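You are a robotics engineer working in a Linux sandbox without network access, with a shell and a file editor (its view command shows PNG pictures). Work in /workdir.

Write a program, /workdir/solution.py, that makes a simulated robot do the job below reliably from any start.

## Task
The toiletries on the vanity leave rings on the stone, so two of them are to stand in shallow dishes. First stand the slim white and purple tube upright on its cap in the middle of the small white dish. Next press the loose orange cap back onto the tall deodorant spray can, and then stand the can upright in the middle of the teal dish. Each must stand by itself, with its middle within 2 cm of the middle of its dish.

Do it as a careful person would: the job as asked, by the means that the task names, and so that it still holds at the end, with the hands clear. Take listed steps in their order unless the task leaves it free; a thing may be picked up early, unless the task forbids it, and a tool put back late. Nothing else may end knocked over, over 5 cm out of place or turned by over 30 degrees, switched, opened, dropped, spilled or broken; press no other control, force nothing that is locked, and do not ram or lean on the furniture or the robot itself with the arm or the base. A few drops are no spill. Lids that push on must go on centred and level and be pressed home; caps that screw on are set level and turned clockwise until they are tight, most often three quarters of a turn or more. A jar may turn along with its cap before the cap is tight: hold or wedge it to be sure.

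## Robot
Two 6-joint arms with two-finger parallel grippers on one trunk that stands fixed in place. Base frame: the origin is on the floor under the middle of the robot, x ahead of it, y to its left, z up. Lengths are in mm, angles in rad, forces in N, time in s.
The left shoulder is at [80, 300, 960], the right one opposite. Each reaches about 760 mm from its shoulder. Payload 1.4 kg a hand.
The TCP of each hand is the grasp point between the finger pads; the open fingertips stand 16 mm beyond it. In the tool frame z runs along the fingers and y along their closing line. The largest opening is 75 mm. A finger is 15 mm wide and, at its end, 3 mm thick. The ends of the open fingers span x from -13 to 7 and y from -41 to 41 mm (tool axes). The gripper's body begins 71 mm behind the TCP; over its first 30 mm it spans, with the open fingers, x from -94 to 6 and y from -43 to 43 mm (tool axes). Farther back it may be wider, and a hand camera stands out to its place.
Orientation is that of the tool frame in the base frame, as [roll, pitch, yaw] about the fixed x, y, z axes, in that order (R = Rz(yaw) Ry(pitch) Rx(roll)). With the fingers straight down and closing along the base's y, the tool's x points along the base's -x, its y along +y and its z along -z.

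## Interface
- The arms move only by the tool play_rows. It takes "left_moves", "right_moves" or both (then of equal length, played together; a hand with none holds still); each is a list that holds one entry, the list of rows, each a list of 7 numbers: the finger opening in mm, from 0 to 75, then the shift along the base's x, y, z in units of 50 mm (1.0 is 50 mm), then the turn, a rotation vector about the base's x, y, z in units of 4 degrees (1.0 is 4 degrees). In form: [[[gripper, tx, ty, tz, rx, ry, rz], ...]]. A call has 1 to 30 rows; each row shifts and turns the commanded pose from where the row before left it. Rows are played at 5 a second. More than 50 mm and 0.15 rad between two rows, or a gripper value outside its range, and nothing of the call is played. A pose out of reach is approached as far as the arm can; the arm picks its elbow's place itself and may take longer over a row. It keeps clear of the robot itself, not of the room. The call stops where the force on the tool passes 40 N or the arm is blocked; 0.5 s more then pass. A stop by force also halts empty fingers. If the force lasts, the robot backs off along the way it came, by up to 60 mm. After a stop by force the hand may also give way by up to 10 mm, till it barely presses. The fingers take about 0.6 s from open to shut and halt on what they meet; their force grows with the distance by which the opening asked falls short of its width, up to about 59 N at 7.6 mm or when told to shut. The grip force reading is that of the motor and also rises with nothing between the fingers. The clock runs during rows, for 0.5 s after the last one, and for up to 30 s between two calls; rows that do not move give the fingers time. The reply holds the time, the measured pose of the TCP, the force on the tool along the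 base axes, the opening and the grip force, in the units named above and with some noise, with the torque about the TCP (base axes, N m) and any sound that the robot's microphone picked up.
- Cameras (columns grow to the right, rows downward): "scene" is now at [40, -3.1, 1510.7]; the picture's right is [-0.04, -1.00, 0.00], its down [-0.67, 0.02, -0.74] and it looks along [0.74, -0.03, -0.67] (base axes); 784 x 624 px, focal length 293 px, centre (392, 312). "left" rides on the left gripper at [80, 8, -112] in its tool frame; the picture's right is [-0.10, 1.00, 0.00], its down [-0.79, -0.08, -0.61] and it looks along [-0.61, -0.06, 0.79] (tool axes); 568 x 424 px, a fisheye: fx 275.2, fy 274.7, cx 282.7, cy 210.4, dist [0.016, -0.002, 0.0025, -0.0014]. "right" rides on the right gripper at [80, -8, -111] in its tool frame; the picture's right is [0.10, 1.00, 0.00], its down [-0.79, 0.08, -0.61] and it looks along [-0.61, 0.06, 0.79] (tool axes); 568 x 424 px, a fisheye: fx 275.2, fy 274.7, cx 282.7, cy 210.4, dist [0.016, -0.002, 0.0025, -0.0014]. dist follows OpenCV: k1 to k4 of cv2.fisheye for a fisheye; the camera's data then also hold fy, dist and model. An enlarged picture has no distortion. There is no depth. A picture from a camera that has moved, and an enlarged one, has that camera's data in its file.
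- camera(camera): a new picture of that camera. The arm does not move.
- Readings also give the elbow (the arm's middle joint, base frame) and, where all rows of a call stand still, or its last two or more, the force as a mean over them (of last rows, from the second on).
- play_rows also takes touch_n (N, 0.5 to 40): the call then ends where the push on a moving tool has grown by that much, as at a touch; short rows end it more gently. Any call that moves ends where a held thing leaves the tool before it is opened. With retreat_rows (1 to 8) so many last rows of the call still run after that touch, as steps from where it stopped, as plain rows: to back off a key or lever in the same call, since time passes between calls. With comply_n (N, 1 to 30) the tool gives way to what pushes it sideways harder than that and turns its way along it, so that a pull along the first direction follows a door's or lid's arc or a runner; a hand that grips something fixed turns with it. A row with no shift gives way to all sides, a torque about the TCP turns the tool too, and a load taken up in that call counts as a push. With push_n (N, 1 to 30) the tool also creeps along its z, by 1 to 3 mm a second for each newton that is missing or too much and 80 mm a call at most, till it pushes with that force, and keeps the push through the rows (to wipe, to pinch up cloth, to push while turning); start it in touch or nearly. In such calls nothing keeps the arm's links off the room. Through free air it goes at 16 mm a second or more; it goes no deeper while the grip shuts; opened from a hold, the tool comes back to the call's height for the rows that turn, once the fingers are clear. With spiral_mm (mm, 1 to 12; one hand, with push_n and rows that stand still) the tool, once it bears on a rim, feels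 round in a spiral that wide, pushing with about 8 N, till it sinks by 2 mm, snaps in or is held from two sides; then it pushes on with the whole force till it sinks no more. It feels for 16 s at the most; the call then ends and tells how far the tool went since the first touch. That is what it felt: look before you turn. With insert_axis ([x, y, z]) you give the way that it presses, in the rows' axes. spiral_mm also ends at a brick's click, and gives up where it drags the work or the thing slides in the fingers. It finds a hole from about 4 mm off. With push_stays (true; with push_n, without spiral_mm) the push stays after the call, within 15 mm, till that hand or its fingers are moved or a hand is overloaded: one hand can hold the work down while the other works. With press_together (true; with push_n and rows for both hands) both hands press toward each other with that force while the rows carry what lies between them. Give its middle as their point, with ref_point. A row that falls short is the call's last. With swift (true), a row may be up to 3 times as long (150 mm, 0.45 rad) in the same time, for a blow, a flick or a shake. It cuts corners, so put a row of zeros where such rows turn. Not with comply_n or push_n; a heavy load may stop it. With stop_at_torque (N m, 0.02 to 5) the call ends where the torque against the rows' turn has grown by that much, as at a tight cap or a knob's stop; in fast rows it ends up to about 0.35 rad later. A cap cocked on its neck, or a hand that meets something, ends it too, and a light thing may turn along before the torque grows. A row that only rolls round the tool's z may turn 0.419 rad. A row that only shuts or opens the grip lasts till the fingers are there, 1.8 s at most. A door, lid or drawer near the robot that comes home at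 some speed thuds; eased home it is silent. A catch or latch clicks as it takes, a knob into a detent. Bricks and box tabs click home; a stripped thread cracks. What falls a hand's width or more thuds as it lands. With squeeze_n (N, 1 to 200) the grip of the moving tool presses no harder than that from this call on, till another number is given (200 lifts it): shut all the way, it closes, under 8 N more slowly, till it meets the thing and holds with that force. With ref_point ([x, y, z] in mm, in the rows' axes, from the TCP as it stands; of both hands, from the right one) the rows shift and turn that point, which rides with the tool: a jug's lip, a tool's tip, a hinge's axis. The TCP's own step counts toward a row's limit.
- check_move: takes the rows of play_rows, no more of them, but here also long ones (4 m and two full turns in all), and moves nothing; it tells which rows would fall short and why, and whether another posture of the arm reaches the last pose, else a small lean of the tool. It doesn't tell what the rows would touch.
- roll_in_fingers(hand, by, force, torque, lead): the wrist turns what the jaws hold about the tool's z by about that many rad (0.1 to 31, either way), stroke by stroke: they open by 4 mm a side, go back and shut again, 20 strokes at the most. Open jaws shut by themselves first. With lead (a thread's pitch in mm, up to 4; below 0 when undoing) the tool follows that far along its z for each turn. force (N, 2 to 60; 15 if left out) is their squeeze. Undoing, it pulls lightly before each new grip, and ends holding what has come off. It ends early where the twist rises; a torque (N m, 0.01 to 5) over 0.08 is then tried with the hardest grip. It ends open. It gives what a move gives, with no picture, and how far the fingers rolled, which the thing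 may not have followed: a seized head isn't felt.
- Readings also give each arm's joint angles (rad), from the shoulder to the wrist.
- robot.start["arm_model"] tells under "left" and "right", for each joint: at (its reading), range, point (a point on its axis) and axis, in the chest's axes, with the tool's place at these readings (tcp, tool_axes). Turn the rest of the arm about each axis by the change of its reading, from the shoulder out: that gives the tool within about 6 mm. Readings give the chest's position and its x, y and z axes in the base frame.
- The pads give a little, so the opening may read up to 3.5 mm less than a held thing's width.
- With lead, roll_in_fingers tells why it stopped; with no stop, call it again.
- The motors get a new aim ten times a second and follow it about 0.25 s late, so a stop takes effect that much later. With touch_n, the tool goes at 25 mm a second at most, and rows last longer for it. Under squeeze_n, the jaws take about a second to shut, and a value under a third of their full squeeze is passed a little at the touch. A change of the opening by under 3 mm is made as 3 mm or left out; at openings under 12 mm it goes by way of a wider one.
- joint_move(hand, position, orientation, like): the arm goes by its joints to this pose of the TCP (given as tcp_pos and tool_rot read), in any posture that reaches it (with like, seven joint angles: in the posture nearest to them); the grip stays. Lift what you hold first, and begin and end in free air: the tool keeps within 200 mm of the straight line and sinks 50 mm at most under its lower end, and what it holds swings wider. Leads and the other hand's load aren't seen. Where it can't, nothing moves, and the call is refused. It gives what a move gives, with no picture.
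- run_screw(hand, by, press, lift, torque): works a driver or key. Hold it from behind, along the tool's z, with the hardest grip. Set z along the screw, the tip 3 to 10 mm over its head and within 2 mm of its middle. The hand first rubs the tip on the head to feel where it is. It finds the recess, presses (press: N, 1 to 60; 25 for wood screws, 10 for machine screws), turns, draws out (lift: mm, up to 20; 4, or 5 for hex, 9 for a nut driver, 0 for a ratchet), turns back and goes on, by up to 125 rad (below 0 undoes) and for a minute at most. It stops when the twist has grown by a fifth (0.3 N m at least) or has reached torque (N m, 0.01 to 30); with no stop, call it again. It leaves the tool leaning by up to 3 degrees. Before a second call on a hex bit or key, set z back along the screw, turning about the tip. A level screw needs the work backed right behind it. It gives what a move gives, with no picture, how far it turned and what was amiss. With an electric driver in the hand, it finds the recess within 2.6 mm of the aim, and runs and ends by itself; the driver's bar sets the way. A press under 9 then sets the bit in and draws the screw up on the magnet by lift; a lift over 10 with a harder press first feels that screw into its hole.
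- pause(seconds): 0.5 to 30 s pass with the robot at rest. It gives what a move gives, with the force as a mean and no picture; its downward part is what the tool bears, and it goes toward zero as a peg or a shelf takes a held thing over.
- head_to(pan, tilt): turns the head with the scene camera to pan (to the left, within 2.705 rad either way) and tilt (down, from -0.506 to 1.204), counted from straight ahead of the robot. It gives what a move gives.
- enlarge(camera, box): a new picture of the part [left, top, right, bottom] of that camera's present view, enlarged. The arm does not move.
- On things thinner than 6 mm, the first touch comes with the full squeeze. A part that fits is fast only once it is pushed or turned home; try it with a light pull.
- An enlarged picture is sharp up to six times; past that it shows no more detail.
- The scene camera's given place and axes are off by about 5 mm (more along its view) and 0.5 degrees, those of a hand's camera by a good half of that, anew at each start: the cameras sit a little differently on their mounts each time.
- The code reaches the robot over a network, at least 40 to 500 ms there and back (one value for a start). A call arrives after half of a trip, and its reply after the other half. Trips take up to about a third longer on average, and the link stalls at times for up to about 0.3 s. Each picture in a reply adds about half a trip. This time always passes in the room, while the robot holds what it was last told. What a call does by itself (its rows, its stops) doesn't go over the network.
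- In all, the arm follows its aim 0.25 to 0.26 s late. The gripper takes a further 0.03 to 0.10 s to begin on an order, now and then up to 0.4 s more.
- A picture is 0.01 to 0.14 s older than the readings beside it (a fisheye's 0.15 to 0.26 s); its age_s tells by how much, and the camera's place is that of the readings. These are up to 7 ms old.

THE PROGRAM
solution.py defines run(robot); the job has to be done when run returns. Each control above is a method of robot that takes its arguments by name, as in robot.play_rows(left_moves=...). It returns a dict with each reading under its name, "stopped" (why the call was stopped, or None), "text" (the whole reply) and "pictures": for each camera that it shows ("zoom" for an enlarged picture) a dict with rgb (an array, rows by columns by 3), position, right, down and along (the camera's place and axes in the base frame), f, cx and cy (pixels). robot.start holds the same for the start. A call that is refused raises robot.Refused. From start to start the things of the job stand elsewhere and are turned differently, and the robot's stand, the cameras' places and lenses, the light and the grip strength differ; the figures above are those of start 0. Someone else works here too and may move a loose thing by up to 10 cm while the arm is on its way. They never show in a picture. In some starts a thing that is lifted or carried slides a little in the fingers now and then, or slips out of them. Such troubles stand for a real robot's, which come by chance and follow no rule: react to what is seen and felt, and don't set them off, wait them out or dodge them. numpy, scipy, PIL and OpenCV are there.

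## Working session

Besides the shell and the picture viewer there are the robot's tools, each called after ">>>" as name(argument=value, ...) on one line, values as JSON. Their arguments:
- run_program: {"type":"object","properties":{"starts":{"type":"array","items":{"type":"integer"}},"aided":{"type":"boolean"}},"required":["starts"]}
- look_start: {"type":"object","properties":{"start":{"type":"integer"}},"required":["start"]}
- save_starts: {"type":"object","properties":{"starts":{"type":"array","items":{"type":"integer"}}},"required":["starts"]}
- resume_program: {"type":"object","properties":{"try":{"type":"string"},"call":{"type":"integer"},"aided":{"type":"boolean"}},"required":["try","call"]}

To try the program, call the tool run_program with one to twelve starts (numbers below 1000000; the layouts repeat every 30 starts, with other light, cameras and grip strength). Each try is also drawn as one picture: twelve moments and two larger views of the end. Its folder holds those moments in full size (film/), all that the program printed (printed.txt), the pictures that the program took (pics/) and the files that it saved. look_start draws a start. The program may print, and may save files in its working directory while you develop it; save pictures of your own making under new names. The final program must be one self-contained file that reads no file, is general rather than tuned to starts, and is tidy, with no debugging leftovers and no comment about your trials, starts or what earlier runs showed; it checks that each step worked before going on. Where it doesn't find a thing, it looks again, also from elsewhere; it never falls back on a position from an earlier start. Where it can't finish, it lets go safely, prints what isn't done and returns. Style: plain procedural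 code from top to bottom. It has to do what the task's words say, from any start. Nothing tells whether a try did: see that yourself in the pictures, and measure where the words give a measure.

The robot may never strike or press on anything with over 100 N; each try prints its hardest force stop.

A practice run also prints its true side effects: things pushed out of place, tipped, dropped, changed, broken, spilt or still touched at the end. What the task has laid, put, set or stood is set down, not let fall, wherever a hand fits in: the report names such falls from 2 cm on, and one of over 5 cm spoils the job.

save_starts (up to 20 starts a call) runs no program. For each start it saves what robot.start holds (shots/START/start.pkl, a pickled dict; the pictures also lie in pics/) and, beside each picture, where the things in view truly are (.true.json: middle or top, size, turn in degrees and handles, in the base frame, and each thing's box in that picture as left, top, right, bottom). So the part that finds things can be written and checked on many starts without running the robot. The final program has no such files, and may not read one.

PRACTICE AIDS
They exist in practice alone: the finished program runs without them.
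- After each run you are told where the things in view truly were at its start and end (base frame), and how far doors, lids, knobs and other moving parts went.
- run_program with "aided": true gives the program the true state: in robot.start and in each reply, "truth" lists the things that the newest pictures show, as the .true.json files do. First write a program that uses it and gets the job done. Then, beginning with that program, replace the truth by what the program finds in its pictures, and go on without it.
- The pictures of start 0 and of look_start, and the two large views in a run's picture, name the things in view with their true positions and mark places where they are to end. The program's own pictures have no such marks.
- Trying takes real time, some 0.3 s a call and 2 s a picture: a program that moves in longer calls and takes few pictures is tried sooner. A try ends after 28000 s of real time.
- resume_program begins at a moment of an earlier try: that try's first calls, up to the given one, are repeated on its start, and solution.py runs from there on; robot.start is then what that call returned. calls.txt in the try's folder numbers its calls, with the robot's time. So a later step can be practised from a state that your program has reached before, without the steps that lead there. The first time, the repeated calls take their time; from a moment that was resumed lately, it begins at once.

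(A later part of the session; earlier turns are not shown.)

>>> run_program(starts=[124,125,126,127,128,129,130,131,132,134,135,137], aided=true)

```text
start 124: the program ran to its end; ended at 346 s after 249 calls; force stops 0; side effects: none; picture: runs/030_start124/film.png
truly, at the start (base frame, mm): night serum middle [554.0, 141.0, 950.0], turned -171.0 degrees; shell dish middle [520.0, 20.0, 906.0], turned 0.0 degrees; deodorant spray middle [651.0, -142.0, 986.0], turned 70.0 degrees; ring dish middle [530.0, -110.0, 908.0], turned 0.0 degrees; deodorant cap middle [600.0, 210.0, 914.0], turned 0.0 degrees; jar candle middle [710.0, 48.0, 932.0], turned 0.0 degrees; top vanity drawer middle [643.0, -9.0, 765.0], slid to 0.0 (shut 0.0, open 390.0); hand soap middle [812.0, 255.0, 971.0], turned -50.0 degrees
truly, at the end (base frame, mm): night serum middle [522.0, 18.0, 957.0], turned 170.0 degrees; shell dish middle [520.0, 20.0, 906.0], turned 0.0 degrees; deodorant spray middle [534.0, -106.0, 993.0], turned 77.0 degrees; ring dish middle [530.0, -110.0, 908.0], turned 0.0 degrees; deodorant cap middle [534.0, -106.0, 1072.0], turned -35.0 degrees
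truly, parts that move: top vanity drawer slides from 0 (shut) to 390 (open) mm: 0 at the start, 0 to 0 on the way, 0 at the end; dental tape lid turns from 0 (shut) to 120 (open) degrees: -0 at the start, -0 to -0 on the way, -0 at the end; hand soap pump slides from 0 (shut) to 14 (open) mm: -0 at the start, -0 to -0 on the way, -0 at the end; rose hand wash pump slides from 0 (shut) to 14 (open) mm: -0 at the start, -0 to -0 on the way, -0 at the end; right sink hot tap turns from 0 (shut) to 80 (open) degrees: 0 at the start, 0 to 0 on the way, 0 at the end; left sink cold tap turns from 0 (shut) to 80 (open) degrees: 0 at the start, 0 to 0 on the way, 0 at the end; middle vanity drawer slides from 0 (shut) to 390 (open) mm: 0 at the start, 0 to 0 on the way, 0 at the end
All done.

start 125: the program ran to its end; ended at 281 s after 193 calls; force stops 0; side effects: none; picture: runs/030_start125/film.png
truly, at the start (base frame, mm): night serum middle [567.0, 80.0, 950.0], turned 133.0 degrees; shell dish middle [470.0, 20.0, 906.0], turned 0.0 degrees; deodorant spray middle [453.0, -217.0, 986.0], turned 46.0 degrees; ring dish middle [480.0, -110.0, 908.0], turned 0.0 degrees; deodorant cap middle [550.0, 210.0, 914.0], turned 0.0 degrees; top vanity drawer middle [593.0, -9.0, 765.0], slid to 0.0 (shut 0.0, open 390.0); jar candle middle [660.0, 48.0, 932.0], turned 0.0 degrees
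truly, at the end (base frame, mm): night serum middle [477.0, 17.0, 957.0], turned 122.0 degrees; shell dish middle [470.0, 20.0, 906.0], turned 0.0 degrees; deodorant spray middle [482.0, -109.0, 993.0], turned 60.0 degrees; ring dish middle [480.0, -110.0, 908.0], turned 0.0 degrees; deodorant cap middle [482.0, -109.0, 1072.0], turned -30.0 degrees
truly, parts that move: top vanity drawer slides from 0 (shut) to 390 (open) mm: 0 at the start, 0 to 0 on the way, 0 at the end; hand soap pump slides from 0 (shut) to 14 (open) mm: -0 at the start, -0 to -0 on the way, -0 at the end; rose hand wash pump slides from 0 (shut) to 14 (open) mm: -0 at the start, -0 to -0 on the way, -0 at the end; middle vanity drawer slides from 0 (shut) to 390 (open) mm: 0 at the start, 0 to 0 on the way, 0 at the end; left sink cold tap turns from 0 (shut) to 80 (open) degrees: 0 at the start, 0 to 0 on the way, 0 at the end; dental tape lid turns from 0 (shut) to 120 (open) degrees: -0 at the start, -0 to -0 on the way, -0 at the end
All done.

start 126: the program ran to its end; ended at 346 s after 224 calls; force stops 0; side effects: none; picture: runs/030_start126/film.png
truly, at the start (base frame, mm): night serum middle [444.0, 169.0, 950.0], turned 68.0 degrees; shell dish middle [470.0, 70.0, 906.0], turned 0.0 degrees; deodorant spray middle [586.0, -104.0, 986.0], turned 16.0 degrees; ring dish middle [480.0, -60.0, 908.0], turned 0.0 degrees; deodorant cap middle [550.0, 260.0, 914.0], turned 0.0 degrees; top vanity drawer middle [593.0, 41.0, 765.0], slid to 0.0 (shut 0.0, open 390.0); jar candle middle [660.0, 98.0, 932.0], turned 0.0 degrees
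truly, at the end (base frame, mm): night serum middle [473.0, 68.0, 957.0], turned 57.0 degrees; shell dish middle [470.0, 70.0, 906.0], turned 0.0 degrees; deodorant spray middle [482.0, -59.0, 993.0], turned 24.0 degrees; ring dish middle [480.0, -60.0, 908.0], turned 0.0 degrees; deodorant cap middle [482.0, -59.0, 1072.0], turned -39.0 degrees
truly, parts that move: top vanity drawer slides from 0 (shut) to 390 (open) mm: 0 at the start, 0 to 0 on the way, 0 at the end; hand soap pump slides from 0 (shut) to 14 (open) mm: -0 at the start, -0 to -0 on the way, -0 at the end; middle vanity drawer slides from 0 (shut) to 390 (open) mm: 0 at the start, 0 to 0 on the way, 0 at the end; rose hand wash pump slides from 0 (shut) to 14 (open) mm: -0 at the start, -0 to -0 on the way, -0 at the end; left sink cold tap turns from 0 (shut) to 80 (open) degrees: 0 at the start, 0 to 0 on the way, 0 at the end; dental tape lid turns from 0 (shut) to 120 (open) degrees: -0 at the start, -0 to -0 on the way, -0 at the end; right sink hot tap turns from 0 (shut) to 80 (open) degrees: 0 at the start, 0 to 0 on the way, 0 at the end
All done.

start 127: the program ran to its end; ended at 235 s after 154 calls; force stops 0; side effects: none; picture: runs/030_start127/film.png
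truly, at the start (base frame, mm): night serum middle [417.0, 82.0, 950.0], turned 61.0 degrees; shell dish middle [470.0, -30.0, 906.0], turned 0.0 degrees; deodorant spray middle [482.0, -270.0, 986.0], turned -43.0 degrees; ring dish middle [480.0, -160.0, 908.0], turned 0.0 degrees; deodorant cap middle [550.0, 160.0, 914.0], turned 0.0 degrees; top vanity drawer middle [593.0, -59.0, 765.0], slid to 0.0 (shut 0.0, open 390.0)
truly, at the end (base frame, mm): night serum middle [475.0, -35.0, 957.0], turned 54.0 degrees; shell dish middle [470.0, -30.0, 906.0], turned 0.0 degrees; deodorant spray middle [484.0, -159.0, 993.0], turned -27.0 degrees; ring dish middle [480.0, -160.0, 908.0], turned 0.0 degrees; deodorant cap middle [484.0, -159.0, 1072.0], turned -23.0 degrees
truly, parts that move: top vanity drawer slides from 0 (shut) to 390 (open) mm: 0 at the start, 0 to 0 on the way, 0 at the end; hand soap pump slides from 0 (shut) to 14 (open) mm: -0 at the start, -0 to -0 on the way, -0 at the end; dental tape lid turns from 0 (shut) to 120 (open) degrees: -0 at the start, -0 to -0 on the way, -0 at the end; rose hand wash pump slides from 0 (shut) to 14 (open) mm: -0 at the start, -0 to -0 on the way, -0 at the end; middle vanity drawer slides from 0 (shut) to 390 (open) mm: 0 at the start, 0 to 0 on the way, 0 at the end; left sink cold tap turns from 0 (shut) to 80 (open) degrees: 0 at the start, 0 to 0 on the way, 0 at the end; right sink hot tap turns from 0 (shut) to 80 (open) degrees: 0 at the start, 0 to 0 on the way, 0 at the end
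All done.

start 128: the program ran to its end; ended at 307 s after 221 calls; force stops 0; side effects: none; picture: runs/030_start128/film.png
truly, at the start (base frame, mm): night serum middle [609.0, 83.0, 950.0], turned 24.0 degrees; shell dish middle [470.0, -30.0, 906.0], turned 0.0 degrees; deodorant spray middle [642.0, -127.0, 986.0], turned 110.0 degrees; ring dish middle [480.0, -160.0, 908.0], turned 0.0 degrees; deodorant cap middle [550.0, 160.0, 914.0], turned 0.0 degrees; top vanity drawer middle [593.0, -59.0, 765.0], slid to 0.0 (shut 0.0, open 390.0)
truly, at the end (base frame, mm): night serum middle [477.0, -35.0, 957.0], turned 19.0 degrees; shell dish middle [470.0, -30.0, 906.0], turned 0.0 degrees; deodorant spray middle [485.0, -158.0, 993.0], turned 111.0 degrees; ring dish middle [480.0, -160.0, 908.0], turned 0.0 degrees; deodorant cap middle [485.0, -158.0, 1072.0], turned -25.0 degrees
truly, parts that move: top vanity drawer slides from 0 (shut) to 390 (open) mm: 0 at the start, 0 to 0 on the way, 0 at the end; hand soap pump slides from 0 (shut) to 14 (open) mm: -0 at the start, -0 to -0 on the way, -0 at the end; left sink cold tap turns from 0 (shut) to 80 (open) degrees: 0 at the start, 0 to 0 on the way, 0 at the end; rose hand wash pump slides from 0 (shut) to 14 (open) mm: -0 at the start, -0 to -0 on the way, -0 at the end; middle vanity drawer slides from 0 (shut) to 390 (open) mm: 0 at the start, 0 to 0 on the way, 0 at the end; right sink hot tap turns from 0 (shut) to 80 (open) degrees: 0 at the start, 0 to 0 on the way, 0 at the end
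All done.

start 129: the program ran to its end; ended at 386 s after 263 calls; force stops 0; side effects: none; picture: runs/030_start129/film.png
truly, at the start (base frame, mm): night serum middle [487.0, 247.0, 950.0], turned -70.0 degrees; shell dish middle [520.0, 20.0, 906.0], turned 0.0 degrees; deodorant spray middle [649.0, -95.0, 986.0], turned -73.0 degrees; ring dish middle [530.0, -110.0, 908.0], turned 0.0 degrees; deodorant cap middle [600.0, 210.0, 914.0], turned 0.0 degrees; top vanity drawer middle [643.0, -9.0, 765.0], slid to 0.0 (shut 0.0, open 390.0)
truly, at the end (base frame, mm): night serum middle [524.0, 19.0, 957.0], turned -89.0 degrees; shell dish middle [520.0, 20.0, 906.0], turned 0.0 degrees; deodorant spray middle [533.0, -110.0, 993.0], turned -68.0 degrees; ring dish middle [530.0, -110.0, 908.0], turned 0.0 degrees; deodorant cap middle [533.0, -110.0, 1072.0], turned -33.0 degrees
truly, parts that move: top vanity drawer slides from 0 (shut) to 390 (open) mm: 0 at the start, 0 to 0 on the way, 0 at the end; dental tape lid turns from 0 (shut) to 120 (open) degrees: -0 at the start, -0 to -0 on the way, -0 at the end; hand soap pump slides from 0 (shut) to 14 (open) mm: -0 at the start, -0 to -0 on the way, -0 at the end; rose hand wash pump slides from 0 (shut) to 14 (open) mm: -0 at the start, -0 to -0 on the way, -0 at the end; right sink hot tap turns from 0 (shut) to 80 (open) degrees: 0 at the start, 0 to 0 on the way, 0 at the end; left sink cold tap turns from 0 (shut) to 80 (open) degrees: 0 at the start, 0 to 0 on the way, 0 at the end; middle vanity drawer slides from 0 (shut) to 390 (open) mm: 0 at the start, 0 to 0 on the way, 0 at the end
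All done.

start 130: the program ran to its end; ended at 352 s after 204 calls; force stops 0; side effects: none; picture: runs/030_start130/film.png
truly, at the start (base frame, mm): night serum middle [525.0, 290.0, 950.0], turned -92.0 degrees; shell dish middle [570.0, 70.0, 906.0], turned 0.0 degrees; deodorant spray middle [539.0, -171.0, 986.0], turned -20.0 degrees; ring dish middle [580.0, -60.0, 908.0], turned 0.0 degrees; deodorant cap middle [650.0, 260.0, 914.0], turned 0.0 degrees; top vanity drawer middle [693.0, 41.0, 765.0], slid to 0.0 (shut 0.0, open 390.0); jar candle middle [760.0, 98.0, 932.0], turned 0.0 degrees
truly, at the end (base frame, mm): night serum middle [577.0, 68.0, 957.0], turned -115.0 degrees; shell dish middle [570.0, 70.0, 906.0], turned 0.0 degrees; deodorant spray middle [574.0, -62.0, 993.0], turned -12.0 degrees; ring dish middle [580.0, -60.0, 908.0], turned 0.0 degrees; deodorant cap middle [574.0, -62.0, 1072.0], turned -31.0 degrees
truly, parts that move: top vanity drawer slides from 0 (shut) to 390 (open) mm: 0 at the start, 0 to 0 on the way, 0 at the end; hand soap pump slides from 0 (shut) to 14 (open) mm: -0 at the start, -0 to -0 on the way, -0 at the end; dental tape lid turns from 0 (shut) to 120 (open) degrees: -0 at the start, -0 to -0 on the way, -0 at the end; rose hand wash pump slides from 0 (shut) to 14 (open) mm: -0 at the start, -0 to -0 on the way, -0 at the end; middle vanity drawer slides from 0 (shut) to 390 (open) mm: 0 at the start, 0 to 0 on the way, 0 at the end; left sink cold tap turns from 0 (shut) to 80 (open) degrees: 0 at the start, 0 to 0 on the way, 0 at the end
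All done.

start 131: the program ran to its end; ended at 483 s after 291 calls; force stops 0; side effects: none; picture: runs/030_start131/film.png
truly, at the start (base frame, mm): night serum middle [548.0, 221.0, 950.0], turned -66.0 degrees; shell dish middle [570.0, 70.0, 906.0], turned 0.0 degrees; deodorant spray middle [704.0, -15.0, 986.0], turned 24.0 degrees; ring dish middle [580.0, -60.0, 908.0], turned 0.0 degrees; deodorant cap middle [650.0, 260.0, 914.0], turned 0.0 degrees; top vanity drawer middle [693.0, 41.0, 765.0], slid to 0.0 (shut 0.0, open 390.0); jar candle middle [760.0, 98.0, 932.0], turned 0.0 degrees
truly, at the end (base frame, mm): night serum middle [572.0, 72.0, 957.0], turned -80.0 degrees; shell dish middle [570.0, 70.0, 906.0], turned 0.0 degrees; deodorant spray middle [579.0, -58.0, 993.0], turned 23.0 degrees; ring dish middle [580.0, -60.0, 908.0], turned 0.0 degrees; deodorant cap middle [579.0, -58.0, 1072.0], turned -37.0 degrees
truly, parts that move: top vanity drawer slides from 0 (shut) to 390 (open) mm: 0 at the start, 0 to 0 on the way, 0 at the end; hand soap pump slides from 0 (shut) to 14 (open) mm: -0 at the start, -0 to -0 on the way, -0 at the end; dental tape lid turns from 0 (shut) to 120 (open) degrees: -0 at the start, -0 to -0 on the way, -0 at the end; rose hand wash pump slides from 0 (shut) to 14 (open) mm: -0 at the start, -0 to -0 on the way, -0 at the end; middle vanity drawer slides from 0 (shut) to 390 (open) mm: 0 at the start, 0 to 0 on the way, 0 at the end; right sink hot tap turns from 0 (shut) to 80 (open) degrees: 0 at the start, 0 to 0 on the way, 0 at the end; left sink cold tap turns from 0 (shut) to 80 (open) degrees: 0 at the start, 0 to 0 on the way, 0 at the end
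All done.

start 132: the program ran to its end; ended at 659 s after 394 calls; force stops 0; side effects: none; picture: runs/030_start132/film.png
truly, at the start (base frame, mm): night serum middle [514.0, 245.0, 950.0], turned 104.0 degrees; shell dish middle [520.0, 70.0, 906.0], turned 0.0 degrees; deodorant spray middle [589.0, -172.0, 986.0], turned -111.0 degrees; ring dish middle [530.0, -60.0, 908.0], turned 0.0 degrees; deodorant cap middle [600.0, 260.0, 914.0], turned 0.0 degrees; dental tape lid middle [614.0, 42.0, 748.0], turned to -0.0 degrees (shut 0.0, open 120.0); jar candle middle [710.0, 98.0, 932.0], turned 0.0 degrees; top vanity drawer middle [643.0, 41.0, 765.0], slid to 0.0 (shut 0.0, open 390.0); hand soap middle [812.0, 305.0, 971.0], turned -50.0 degrees
truly, at the end (base frame, mm): night serum middle [527.0, 64.0, 957.0], turned 145.0 degrees; shell dish middle [520.0, 70.0, 906.0], turned 0.0 degrees; deodorant spray middle [531.0, -58.0, 993.0], turned -96.0 degrees; ring dish middle [530.0, -60.0, 908.0], turned 0.0 degrees; deodorant cap middle [531.0, -58.0, 1072.0], turned -23.0 degrees
truly, parts that move: dental tape lid turns from 0 (shut) to 120 (open) degrees: -0 at the start, -0 to -0 on the way, -0 at the end; top vanity drawer slides from 0 (shut) to 390 (open) mm: 0 at the start, 0 to 0 on the way, 0 at the end; hand soap pump slides from 0 (shut) to 14 (open) mm: -0 at the start, -0 to -0 on the way, -0 at the end; rose hand wash pump slides from 0 (shut) to 14 (open) mm: -0 at the start, -0 to -0 on the way, -0 at the end; middle vanity drawer slides from 0 (shut) to 390 (open) mm: 0 at the start, 0 to 0 on the way, 0 at the end; left sink cold tap turns from 0 (shut) to 80 (open) degrees: 0 at the start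, 0 to 0 on the way, 0 at the end; right sink hot tap turns from 0 (shut) to 80 (open) degrees: 0 at the start, 0 to 0 on the way, 0 at the end
All done.

start 134: the program ran to its end; ended at 336 s after 236 calls; force stops 0; side effects: none; picture: runs/030_start134/film.png
truly, at the start (base frame, mm): night serum middle [501.0, 147.0, 950.0], turned 49.0 degrees; shell dish middle [520.0, 20.0, 906.0], turned 0.0 degrees; deodorant spray middle [692.0, -154.0, 986.0], turned -158.0 degrees; ring dish middle [530.0, -110.0, 908.0], turned 0.0 degrees; deodorant cap middle [600.0, 210.0, 914.0], turned 0.0 degrees; top vanity drawer middle [643.0, -9.0, 765.0], slid to 0.0 (shut 0.0, open 390.0); jar candle middle [710.0, 48.0, 932.0], turned 0.0 degrees; hand soap middle [812.0, 255.0, 971.0], turned -50.0 degrees
truly, at the end (base frame, mm): night serum middle [521.0, 15.0, 957.0], turned 30.0 degrees; shell dish middle [520.0, 20.0, 906.0], turned 0.0 degrees; deodorant spray middle [532.0, -110.0, 993.0], turned -150.0 degrees; ring dish middle [530.0, -110.0, 908.0], turned 0.0 degrees; deodorant cap middle [532.0, -110.0, 1072.0], turned -35.0 degrees
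truly, parts that move: top vanity drawer slides from 0 (shut) to 390 (open) mm: 0 at the start, 0 to 0 on the way, 0 at the end; dental tape lid turns from 0 (shut) to 120 (open) degrees: -0 at the start, -0 to -0 on the way, -0 at the end; hand soap pump slides from 0 (shut) to 14 (open) mm: -0 at the start, -0 to -0 on the way, -0 at the end; rose hand wash pump slides from 0 (shut) to 14 (open) mm: -0 at the start, -0 to -0 on the way, -0 at the end; right sink hot tap turns from 0 (shut) to 80 (open) degrees: 0 at the start, 0 to 0 on the way, 0 at the end; left sink cold tap turns from 0 (shut) to 80 (open) degrees: 0 at the start, 0 to 0 on the way, 0 at the end; middle vanity drawer slides from 0 (shut) to 390 (open) mm: 0 at the start, 0 to 0 on the way, 0 at the end
All done.

start 135: the program ran to its end; ended at 390 s after 245 calls; force stops 0; side effects: none; picture: runs/030_start135/film.png
truly, at the start (base frame, mm): night serum middle [535.0, 219.0, 950.0], turned 149.0 degrees; shell dish middle [520.0, 70.0, 906.0], turned 0.0 degrees; deodorant spray middle [665.0, -122.0, 986.0], turned 64.0 degrees; ring dish middle [530.0, -60.0, 908.0], turned 0.0 degrees; deodorant cap middle [600.0, 260.0, 914.0], turned 0.0 degrees; dental tape lid middle [614.0, 42.0, 748.0], turned to -0.0 degrees (shut 0.0, open 120.0); jar candle middle [710.0, 98.0, 932.0], turned 0.0 degrees; top vanity drawer middle [643.0, 41.0, 765.0], slid to 0.0 (shut 0.0, open 390.0); hand soap middle [812.0, 305.0, 971.0], turned -50.0 degrees
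truly, at the end (base frame, mm): night serum middle [525.0, 67.0, 957.0], turned 132.0 degrees; shell dish middle [520.0, 70.0, 906.0], turned 0.0 degrees; deodorant spray middle [531.0, -58.0, 993.0], turned 76.0 degrees; ring dish middle [530.0, -60.0, 908.0], turned 0.0 degrees; deodorant cap middle [531.0, -58.0, 1072.0], turned -24.0 degrees
truly, parts that move: dental tape lid turns from 0 (shut) to 120 (open) degrees: -0 at the start, -0 to -0 on the way, -0 at the end; top vanity drawer slides from 0 (shut) to 390 (open) mm: 0 at the start, 0 to 0 on the way, 0 at the end; hand soap pump slides from 0 (shut) to 14 (open) mm: -0 at the start, -0 to -0 on the way, -0 at the end; left sink cold tap turns from 0 (shut) to 80 (open) degrees: 0 at the start, 0 to 0 on the way, 0 at the end; rose hand wash pump slides from 0 (shut) to 14 (open) mm: -0 at the start, -0 to -0 on the way, -0 at the end; right sink hot tap turns from 0 (shut) to 80 (open) degrees: 0 at the start, 0 to 0 on the way, 0 at the end; middle vanity drawer slides from 0 (shut) to 390 (open) mm: 0 at the start, 0 to 0 on the way, 0 at the end
All done.

start 137: the program ran to its end; ended at 265 s after 159 calls; force stops 0; side effects: none; picture: runs/030_start137/film.png
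truly, at the start (base frame, mm): night serum middle [553.0, -25.0, 950.0], turned 22.0 degrees; shell dish middle [470.0, -30.0, 906.0], turned 0.0 degrees; deodorant spray middle [576.0, -184.0, 986.0], turned -92.0 degrees; ring dish middle [480.0, -160.0, 908.0], turned 0.0 degrees; deodorant cap middle [550.0, 160.0, 914.0], turned 0.0 degrees; top vanity drawer middle [593.0, -59.0, 765.0], slid to 0.0 (shut 0.0, open 390.0)
truly, at the end (base frame, mm): night serum middle [476.0, -23.0, 957.0], turned 27.0 degrees; shell dish middle [470.0, -30.0, 906.0], turned 0.0 degrees; deodorant spray middle [486.0, -156.0, 993.0], turned -87.0 degrees; ring dish middle [480.0, -160.0, 908.0], turned 0.0 degrees; deodorant cap middle [486.0, -156.0, 1072.0], turned -27.0 degrees
truly, parts that move: top vanity drawer slides from 0 (shut) to 390 (open) mm: 0 at the start, 0 to 0 on the way, 0 at the end; rose hand wash pump slides from 0 (shut) to 14 (open) mm: -0 at the start, -0 to -0 on the way, -0 at the end; hand soap pump slides from 0 (shut) to 14 (open) mm: -0 at the start, -0 to -0 on the way, -0 at the end; middle vanity drawer slides from 0 (shut) to 390 (open) mm: 0 at the start, 0 to 0 on the way, 0 at the end; left sink cold tap turns from 0 (shut) to 80 (open) degrees: 0 at the start, 0 to 0 on the way, 0 at the end; right sink hot tap turns from 0 (shut) to 80 (open) degrees: 0 at the start, 0 to 0 on the way, 0 at the end
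All done.
```

```bash
cd /workdir; python3 dev/t37.py 030 | sed 's/\. /./g' | cut -c1-200; for d in runs/030*; do echo $d $(grep -c " pick " $d/detail.txt) $(grep -c "load held" $d/detail.txt) $(grep cpu $d/detail.txt); done
```

```text
== 030_start124 All done.; 
19 tube g20.0: ...........down[2] 
70 can g49.2: ........down[-0] 
117 cap g44.0: ....down[0] 
156 cap g45.0: ...........pressed 15.00 True down[1]g49.0 
213 capped g49.2: .......down[-0] 
== 030_start125 All done.; 
18 tube g23.8: ...........down[1] 
72 cap g44.9: ....down[1] 
110 cap g46.0: ......[-1] .....pressed 15.00 True down[1]g49.1 
163 capped g49.1: ......down[-1] 
== 030_start126 All done.; 
17 tube g32.2: ..........down[0] 
68 cap g44.1: ....down[2] 
107 cap g46.2: .....g44.9 ./-1.0 .....pressed 17.50 True down[1]g48.1 
164 capped g49.4: 15/-3.0[25]g48.6 after[0] down[0] 
192 capped g49.5: ......down[1] 
== 030_start127 All done.; 
17 tube g32.1: ...........down[1] 
69 cap g46.7: ............pressed 17.50 True down[0]g50.2 
126 capped g48.3: ......down[-2] 
== 030_start128 All done.; 
19 tube g27.5: ..............down[0] 
77 can g49.0: ..........down[3] 
129 cap g46.3: ./-1.0 ............pressed 15.00 True down[-1]g49.5 
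187 capped g49.0: ......down[-7] 
== 030_start129 All done.; 
19 tube g26.9: .................down[0] 
83 can g49.7: ...t6 ......down[-1] 
135 cap g44.8: ....down[0] 
174 cap g45.8: ...........pressed 17.50 True down[1]g48.6 
230 capped g49.3: .......down[-7] 
== 030_start130 All done.; 
19 tube g32.7: ................down[2] 
77 cap g43.5: ....down[1] 
114 cap g44.8: ...........pressed 15.00 True down[-1]g48.9 
174 capped g49.4: ..t7 .t6 .t6 ...down[-7] 
== 030_start131 All done.; 
19 tube g26.4: ............down[-2] 
77 can g49.5: ..[3] .......down[-0] 
130 cap g43.8: ....down[-1] 
181 cap g46.2: ...........pressed 17.50 True down[0]g48.6 
252 capped g49.5: .......down[-6] 
== 030_start132 All done.; 
17 tube g30.1: 56/4.0[13]g29.0 !!' 3 (left):  left the tool; the com after[-0]g14.5 down[0] 
47 tube g22.5: .............down[0] 
103 cap g43.7: ....down[-1] 
144 cap g44.6: ...g43.5 ...../-2.5 ...!!' 4 (right): the arm was blocked; the commanded p after[-1]g47.1t20 down[0]t24 
220 cap g49.0: 76 ..t7 !!' 4 (right): the arm was blocked; the commanded p after[10]t23 09t34 after[13]t34 down[12]t32 
313 cap g49.0: ..t7 .t9 pressed 15.00 True down[11] 
360 capped g49.2: ..[5]t9 .t9 .t10 .t9 .t9 .t8 down[2] 
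== 030_start134 All done.; 
18 tube g28.2: ............down[0] 
67 can g48.6: ........down[2] 
112 cap g45.1: ....down[0] 
154 cap g45.4: ...........pressed 17.50 True down[-0]g48.6 
208 capped g49.0: ......down[-1] 
== 030_start135 All done.; 
17 tube g20.9: ............down[2] 
69 can g48.1: ..t6 .....down[-3] 
114 cap g42.3: ....down[-1] 
153 cap g43.8: ...........pressed 15.00 True down[-1]g47.8 
211 capped g48.1: ..t7 .t7 .t7 .t6 ..down[-6] 
== 030_start137 All done.; 
18 tube g22.8: .........down[2] 
66 cap g46.6: ...........pressed 17.50 True down[0]g50.1 
124 capped g48.2: ......down[-6] 
runs/030_start124 5 5 249 cpu 44.42
runs/030_start125 4 4 193 cpu 38.72
runs/030_start126 5 5 224 cpu 41.33
runs/030_start127 3 3 154 cpu 26.52
runs/030_start128 4 4 221 cpu 35.51
runs/030_start129 5 5 263 cpu 44.41
runs/030_start130 4 4 204 cpu 36.86
runs/030_start131 6 5 291 cpu 73.16
runs/030_start132 7 7 394 cpu 61.64
runs/030_start134 5 5 236 cpu 43.98
runs/030_start135 5 5 245 cpu 53.76
runs/030_start137 3 3 159 cpu 27.60
```

```bash
cd /workdir; sed -n '/^1[23][0-9] pick cap/,$p' runs/030_start132/detail.txt | grep -vE "found (candle|white|tube)" | cut -c1-210 | sed 's/\. /./g; s/  */ /g' | head -120
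```

```text
131 pick cap right cost 26 room 19 pitch 38 yaw 48 open 75 way 85
134 sight right cap shift [ 2.9 0.3 -6.8] candl 0.49 [ 1.5 2.3 -3.2] cap 0.98 [-0.5 -0.7 0.6] tube 0.70 [ 3.8 1.8 -3.5]
137 sight right cap shift [ 1.5 0.3 -6.5] candl 0.60 [23.1 9.1 -6.3] white 0.21 [-6.6 -2.4 4.4] cap 0.97 [-0.6 -0.8 0.5] tube 0.69 [ 1.1 0.7 -1.9]
139 sight right cap shift [ 0.3 0.1 -6.] candl 0.19 [29.2 10.5 0.7] white 0.68 [-0.7 -0.6 -0.4] cap 0.98 [ 0.6 0.6 -0.1] tube 0.80 [ 0.3 0.1 -0.5]
144 load held cap gap 44.60 true [500.182.896.] tilt 0 belief-true [-1.1 -0.6 -1.]
146 load lifted cap gap 44.60 true [500.181.915.] tilt 0 belief-true [-1.7 -0.3 -0.5]
147 load watch 0.95 -0.5 cap gap 44.60 true [500.181.915.] tilt 0 belief-true [-1.6 -0.7 -0.5]
147 put can right cost 0 room 133 pitch 38 yaw 13 open 75 way 46
149 load watch 0.99 0.0 cap gap 44.60 true [491.171.954.] tilt 2 belief-true [-2.2 -1.5 1.6]
151 load watch 0.96 0.5 cap gap 43.50 true [ 469. 148.1036.] tilt 0 belief-true [-0.7 -0.8 -0.4]
153 load watch 0.99 0.0 cap gap 43.50 true [ 441. 117.1089.] tilt 0 belief-true [-0.7 -1.6 -1.8]
155 load watch 0.95 0.0 cap gap 43.50 true [ 444. 87.1112.] tilt 1 belief-true [ 1.3 -3.6 -3.]
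157 load watch 0.87 0.0 cap gap 43.50 true [ 474. 52.1111.] tilt 1 belief-true [ 0.5 -2.2 -4.3]
159 load watch 0.93 0.0 cap gap 43.50 true [ 503. 15.1106.] tilt 0 belief-true [ 1. -2.7 -4.5]
161 load watch 0.87 -2.5 cap gap 43.20 true [ 530. -31.1110.] tilt 3 belief-true [ 1.9 -2.4 -5.2]
163 load watch 0.97 0.0 cap gap 43.20 true [ 553. -82.1120.] tilt 3 belief-true [ 2.1 -1.5 -4.]
165 load watch 0.98 0.0 cap gap 43.20 true [ 574.-134.1115.] tilt 2 belief-true [ 2.2 -1.1 -4.]
167 load watch 0.99 0.0 cap gap 43.20 true [ 586.-170.1087.] tilt 4 belief-true [ 1.1 -1.2 -3.]
168 sight right can shift [-16. -1.1 10.9] candl 0.80 [-16.6 -10.3 14.] can 0.60 [ 2.2 0.5 -2.3]
168 load carried cap gap 43.20 true [ 586.-170.1087.] tilt 4 belief-true [-15.1 -2.4 13.9]
168 shoulder 0.33 [-11.8 -2.4 7.8]
168 load seen cap 0.83 [-0.3 0.6 -0.1]
171 load above cap gap 43.20 true [ 605.-172.1076.] tilt 3 belief-true [-15.4 0.5 12.7] belief-goal [ 0.3 0.4 43.2]
177 lower [-0.2 0.3 -0.1 0.3 0.1] contact [5.1 0.6 9.5]
179 lean 2.50 [0.0.0.] [0.0.0.] cap [598.0, -173.0, 1066.0] 20 can [587.0, -173.0] 1 gap 47.40 [-6.22, -1.11, -2.58]
180 lean 5.00 [ 0.4 0.4 -1.2] [-0.1 -0. 0.] cap [598.0, -172.0, 1066.0] 19 can [588.0, -173.0] 1 gap 47.40 [-2.76, -0.68, 1.43]
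181 lean 7.50 [ 1.6 1.8 -2.1] [-0. -0.3 0.1] cap [600.0, -172.0, 1065.0] 19 can [589.0, -172.0] 0 gap 47.40 [2.97, 0.26, 6.87]
182 lean 10.00 [ 2. 0.9 -3.4] [-0.1 -0.1 0.] cap [600.0, -171.0, 1065.0] 19 can [589.0, -172.0] 0 gap 47.40 [3.13, 1.03, 9.35]
183 lean 12.50 [ 0.7 0. -5.3] [-0.1 -0. 0.] cap [600.0, -171.0, 1065.0] 19 can [589.0, -172.0] 0 gap 47.40 [2.04, 1.14, 11.27]
184 lean 15.00 [ 0.1 0.4 -6.3] [ 0.1 -0.4 -0.1] cap [600.0, -172.0, 1065.0] 18 can [589.0, -172.0] 0 gap 47.40 [3.86, 1.08, 14.68]
185 lean 17.50 [ 0.1 0.3 -7.6] [ 0.1 0. -0.3] cap [600.0, -172.0, 1065.0] 19 can [589.0, -172.0] 0 gap 47.40 [0.31, 0.19, 14.45]
186 lean 20.00 [ -0.7 -0.1 -11.] [-0. 0.4 -0.2] cap [600.0, -172.0, 1065.0] 19 can [589.0, -172.0] 0 gap 47.40 [1.1, 0.15, 17.79]
187 lean 22.50 [ 0.2 -0.2 -13.7] [ 0.1 0.3 -0.2] cap [600.0, -172.0, 1065.0] 20 can [589.0, -172.0] 0 gap 47.40 [-0.37, 0.17, 19.29]
188 lean 25.00 [ 1.3 -0.3 -19.7] [ 0. 0.4 -0.2] cap [601.0, -172.0, 1065.0] 20 can [589.0, -172.0] 0 gap 47.40 [3.16, 0.92, 22.06]
189 !! ['stopped in row 4 (right hand): the arm was blocked; the commanded pose is now the measured one']
191 load after stop cap gap 47.10 true [ 605.-172.1036.] tilt 20 belief-true [-5.6 1.9 -1.2]
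192 put None right None
192 put None right None
192 put None right None
192 put None right None
203 lower [2. 7.2 7.5 2.8 1.8 0.2 0.2 0.3 0.2 0.2 0.2] contact [ 1.4 0.7 1080.7]
204 load down cap gap 47.10 true [ 588.-176.1044.] tilt 24 belief-true [-8.7 1.5 0.4]
205 load let go cap gap 72.70 true [ 588.-172.1047.] tilt 0 belief-true [-7.5 -1.8 -1.5]
209 found teal dish 1.00 [529.2 -62.4 895.] [0.0.0.] 0
209 found capped can 0.88 [ 589.4 -175.2 895.] [ 2.2 -1.8 0.] 0
209 pick cap right cost 30 room 13 pitch 38 yaw 13 open 75 way 46
211 sight right cap shift [ 3.4 -2.7 -1.8] candl 0.75 [ 2.6 -8.1 -0.5] white 0.45 [ -5.3 -16.9 13.5] tube 0.63 [ 14.3 24.5 -15.9] can 0.56 [10.3 4.5 2.8] cap 0.88 [-2.7 -0.8 1.]
215 sight right cap shift [ 4.2 -2.3 -2.2] candl 0.77 [-1.3 -8.8 1.2] tube 0.58 [ 3.6 0.5 -1.8] can 0.58 [15. 4.5 -8.8] cap 0.81 [-1.7 -0.4 0.4]
217 sight right cap shift [ 3.6 -1.8 -1.7] candl 0.78 [ -1.9 -10.7 2.1] can 0.58 [11.9 3.8 -5.8] cap 0.88 [-0.5 -0.1 -0.]
220 load held cap gap 49.00 true [ 588.-171.1047.] tilt 0 belief-true [ 2.1 -1.2 -1.5]
223 load lifted cap gap 49.00 true [ 588.-171.1066.] tilt 0 belief-true [ 2.1 -1.3 -1.5]
224 load watch 0.76 0.0 cap gap 49.00 true [ 588.-171.1066.] tilt 0 belief-true [ 2.2 -1.1 -1.5]
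224 put can right cost 0 room 137 pitch 38 yaw 13 open 75 way 46
226 load watch 0.94 0.0 cap gap 49.00 true [ 572.-175.1103.] tilt 5 belief-true [ 0.1 -1.7 0.9]
228 load watch 0.98 0.0 cap gap 49.00 true [ 578.-174.1071.] tilt 7 belief-true [-1.5 -1.5 3.6]
229 sight right can shift [-12.6 -4.7 10.4] candl 0.80 [-10.5 -11.5 12.6] can 0.68 [ 1.7 0.4 -1.8]
229 load carried cap gap 49.00 true [ 578.-174.1071.] tilt 7 belief-true [-17.7 -4.4 15.7]
229 shoulder 0.32 [-11.1 -2.7 7.5]
229 load seen cap 0.93 [ 0.1 -0.6 0.3]
233 load above cap gap 49.00 true [ 605.-166.1077.] tilt 1 belief-true [-13.9 -6.4 11.5] belief-goal [ 0.9 0.3 43.]
254 lower [0.1 0.4 0.4 0.8 0.5 0.5 0.8 0.5 0.6 0.4 0.7 0.7 0.7 0.5 1.2 1. 0.2 0.2 0.3 0.2] contact [2.8 0.5 7.9]
256 lean 2.50 [0.0.0.] [0.0.0.] cap [597.0, -170.0, 1066.0] 24 can [586.0, -173.0] 1 gap 48.80 [1.43, 0.73, 3.54]
257 lean 5.00 [-1.1 -0.5 -0.9] [-0.1 0.6 -0.] cap [596.0, -170.0, 1066.0] 23 can [585.0, -173.0] 2 gap 48.80 [0.05, 0.25, 6.48]
258 lean 7.50 [-0.8 0. -3.1] [-0.2 1. 0.1] cap [597.0, -169.0, 1066.0] 23 can [586.0, -173.0] 1 gap 48.80 [0.48, 0.6, 9.3]
259 lean 10.00 [ 0.8 1.8 -5.3] [-0.1 0.5 0.4] cap [599.0, -167.0, 1065.0] 23 can [587.0, -171.0] 0 gap 48.80 [1.49, 1.31, 13.81]
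260 lean 12.50 [ 0.9 1.9 -6.8] [-0.1 0.3 0.3] cap [599.0, -167.0, 1065.0] 23 can [587.0, -171.0] 0 gap 48.80 [0.43, 0.5, 16.0]
261 lean 15.00 [ 0.4 1.5 -10.3] [-0.1 0.4 0.3] cap [599.0, -167.0, 1065.0] 23 can [587.0, -171.0] 0 gap 48.80 [-1.91, 0.73, 17.55]
262 lean 17.50 [ 1.8 2. -17.] [-0.2 0.6 0.3] cap [600.0, -167.0, 1065.0] 23 can [587.0, -171.0] 0 gap 48.80 [1.63, 1.34, 22.36]
263 !! ['stopped in row 4 (right hand): the arm was blocked; the commanded pose is now the measured one']
265 load after stop cap gap 48.80 true [ 606.-166.1034.] tilt 23 belief-true [ 2.7 -1.8 10.]
266 put None right cost 8 room 12 pitch 38 yaw 13 open 75 way 46
268 load watch 0.09 0.0 cap gap 48.80 true [ 581.-173.1098.] tilt 34 belief-true [-3.3 -3.5 12.8]
268 load carried cap gap 48.80 true [ 581.-173.1098.] tilt 34 belief-true [-3.3 -3.5 12.8]
270 load after stop cap gap 48.80 true [ 581.-173.1098.] tilt 34 belief-true [-3.3 -3.5 12.8]
294 lower [ 2.6 -0.3 3.8 3. 4.6 4.1 3.2 0.9 5.1 2. 4.4 3.4 5.5 8.4 0.1 1.3 2.3 1.8 0.1 0.5 0.2 0.1 0.5 -0.] contact [2. 0.5 7.7]
295 load down cap gap 48.80 true [ 591.-171.1043.] tilt 32 belief-true [-2.8 -1.9 12.3]
296 load let go cap gap 73.60 true [ 587.-170.1047.] tilt 0 belief-true [-6.3 -4.9 2.4]
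300 found teal dish 0.99 [528.7 -62.4 895.] [0.0.0.] 0
300 found capped can 0.88 [ 587.4 -172.2 895.] [1.8 0.2 0.] 0
300 pick cap right cost 29 room 13 pitch 38 yaw 14 open 75 way 46
302 sight right cap shift [ 3. -1.1 -1.7] candl 0.75 [ 1.6 -3.4 -1.2] white 0.44 [-0.2 -1.5 1.] tube 0.62 [ 11.7 24. -15.2] can 0.56 [15.4 4.4 0.7] cap 0.88 [-2.5 -0.7 0.9]
306 sight right cap shift [ 3.5 -0.4 -2.1] candl 0.76 [ 0.7 -5.7 -0.3] white 0.34 [ -7.9 -18.5 15.] tube 0.56 [ 3.2 1.2 -1.2] can 0.60 [ 8.1 3.4 -5.5] cap 0.81 [-1.2 -0.3 0.3]
308 sight right cap shift [ 3.1 -0.7 -1.7] candl 0.79 [-1. -9.2 2.1] can 0.59 [13.5 3.8 -6.4] cap 0.88 [-0.6 -0.1 -0.]
313 load held cap gap 49.00 true [ 586.-169.1046.] tilt 3 belief-true [ 2.7 -0.4 -0.5]
315 load lifted cap gap 49.00 true [ 586.-170.1070.] tilt 3 belief-true [ 2.4 -0.2 -0.3]
316 load watch 0.80 0.0 cap gap 49.00 true [ 586.-170.1070.] tilt 3 belief-true [ 2.4 -0.2 -0.3]
316 put can right cost 0 room 131 pitch 38 yaw 14 open 75 way 46
318 load watch 0.97 0.0 cap gap 49.00 true [ 576.-173.1094.] tilt 7 belief-true [ 0.3 -1.3 1.1]
320 load watch 0.99 0.0 cap gap 49.00 true [ 578.-172.1073.] tilt 9 belief-true [-0.3 -1.5 3.8]
321 sight right can shift [-15.3 -1.2 10.9] candl 0.80 [ -7.7 -13.2 12.5] tube 0.61 [-1.9 16. 2.6] can 0.68 [ 3. 0.7 -3.3]
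321 load carried cap gap 49.00 true [ 578.-172.1073.] tilt 9 belief-true [-18.7 -2. 16.3]
321 shoulder 0.34 [-12.5 -2.8 8.]
321 load seen cap 0.86 [ 0.5 -0.4 0.1]
324 load above cap gap 49.00 true [ 604.-168.1076.] tilt 3 belief-true [-15.7 -1.9 13.6] belief-goal [-0.5 -0.1 44.1]
332 lower [ 3.5 0.4 -0. 0.3 0.4 0.1 0.3] contact [ 2.3 2.2 17.9]
334 lean 2.50 [0.0.0.] [0.0.0.] cap [592.0, -172.0, 1076.0] 28 can [584.0, -172.0] 2 gap 48.50 [-3.45, 0.11, -1.8]
335 lean 5.00 [ 0.2 -0.7 -0.9] [-0. 0.2 -0.1] cap [592.0, -173.0, 1076.0] 28 can [584.0, -173.0] 2 gap 48.50 [-2.35, 0.2, 1.8]
336 lean 7.50 [ 1.2 0.1 -2.5] [-0.1 0.6 0.1] cap [594.0, -172.0, 1076.0] 28 can [585.0, -172.0] 1 gap 48.50 [-1.81, 0.46, 4.57]
337 lean 10.00 [ -2.3 0.4 -10.2] [-0.2 1.8 0.3] cap [596.0, -169.0, 1067.0] 7 can [591.0, -170.0] 3 gap 48.50 [-3.16, 0.38, 6.99]
338 lean 12.50 [ 2.7 1.8 -12.5] [ 0.4 -0.4 0.2] cap [602.0, -168.0, 1067.0] 6 can [594.0, -170.0] 5 gap 48.50 [0.76, 0.77, 12.84]
339 !! ['heard: snap']
339 lean 15.00 [ 3.3 3.2 -14.6] [ 0.7 -0.5 0.2] cap [602.0, -166.0, 1067.0] 6 can [595.0, -168.0] 5 gap 48.50 [0.2, 1.14, 15.11]
339 pressed 15.00 True [0.2, 1.14, 15.11] [ 3.3 3.2 -14.6]
340 load down cap gap 48.50 true [ 593.-169.1045.] tilt 2 belief-true [-13.6 -2.3 10.8]
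341 load let go cap gap 73.60 true [ 587.-171.1046.] tilt 0 belief-true [-8.3 1.6 10.1]
345 found teal dish 1.00 [529.6 -63. 895.] [0.0.0.] 0
345 found capped can 0.83 [ 587.4 -173.6 895.] [0.8 0.4 0.] 0
345 pick capped can right cost 22 room 77 pitch 30 yaw 13 open 75 way 37
347 sight right capped can shift [-4.7 -3.3 1.] teal 0.90 [-2.8 0.2 -0.8] candl 0.81 [ -4.4 -11.2 1.4] white 0.26 [-2.3 -1. 1.6] cappe 0.72 [-4.3 -1.4 1.] tube 0.60 [10. 24.6 -5.6]
353 sight right capped can shift [-1.6 -3.1 -2.7] teal 0.88 [-3.7 -1.4 -2.1] candl 0.89 [-4.4 -7.9 -1.7] white 0.35 [-2. 2. -2.4] cappe 0.68 [1.7 0.5 0.2] tube 0.55 [-2. -2. -1.9]
355 sight right capped can shift [-0.9 -3.6 0.2] teal 0.88 [-3.8 -2.5 0.8] candl 0.93 [ -6. -10.4 1.] cappe 0.72 [-3. -0.9 -0.5]
360 load held capped can gap 49.20 true [ 587.-171. 895.] tilt 0 belief-true [ 0.9 -0. -0.]
363 load lifted capped can gap 49.20 true [ 584.-172. 910.] tilt 1 belief-true [-1.1 -0.6 1.2]
364 load watch 0.96 0.5 capped can gap 49.20 true [ 584.-172. 910.] tilt 1 belief-true [-1.7 -0.6 1.2]
364 put teal dish right cost 0 room 57 pitch 30 yaw 27 open 75 way 37
366 load watch 0.94 0.0 capped can gap 49.20 true [ 565.-177. 923.] tilt 9 belief-true [-13.6 -6.6 5.2]
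368 load watch 0.99 0.0 capped can gap 49.20 true [ 561.-164. 933.] tilt 9 belief-true [-14.7 -5. 5.9]
370 load watch 0.98 0.0 capped can gap 49.20 true [ 544.-135. 927.] tilt 10 belief-true [-15.5 -5.5 6.8]
372 load watch 0.98 0.0 capped can gap 49.20 true [ 530.-102. 927.] tilt 9 belief-true [-14.7 -6.2 6.5]
374 load watch 0.98 0.0 capped can gap 49.20 true [514.-69.926.] tilt 9 belief-true [-14.9 -7.8 7.2]
```

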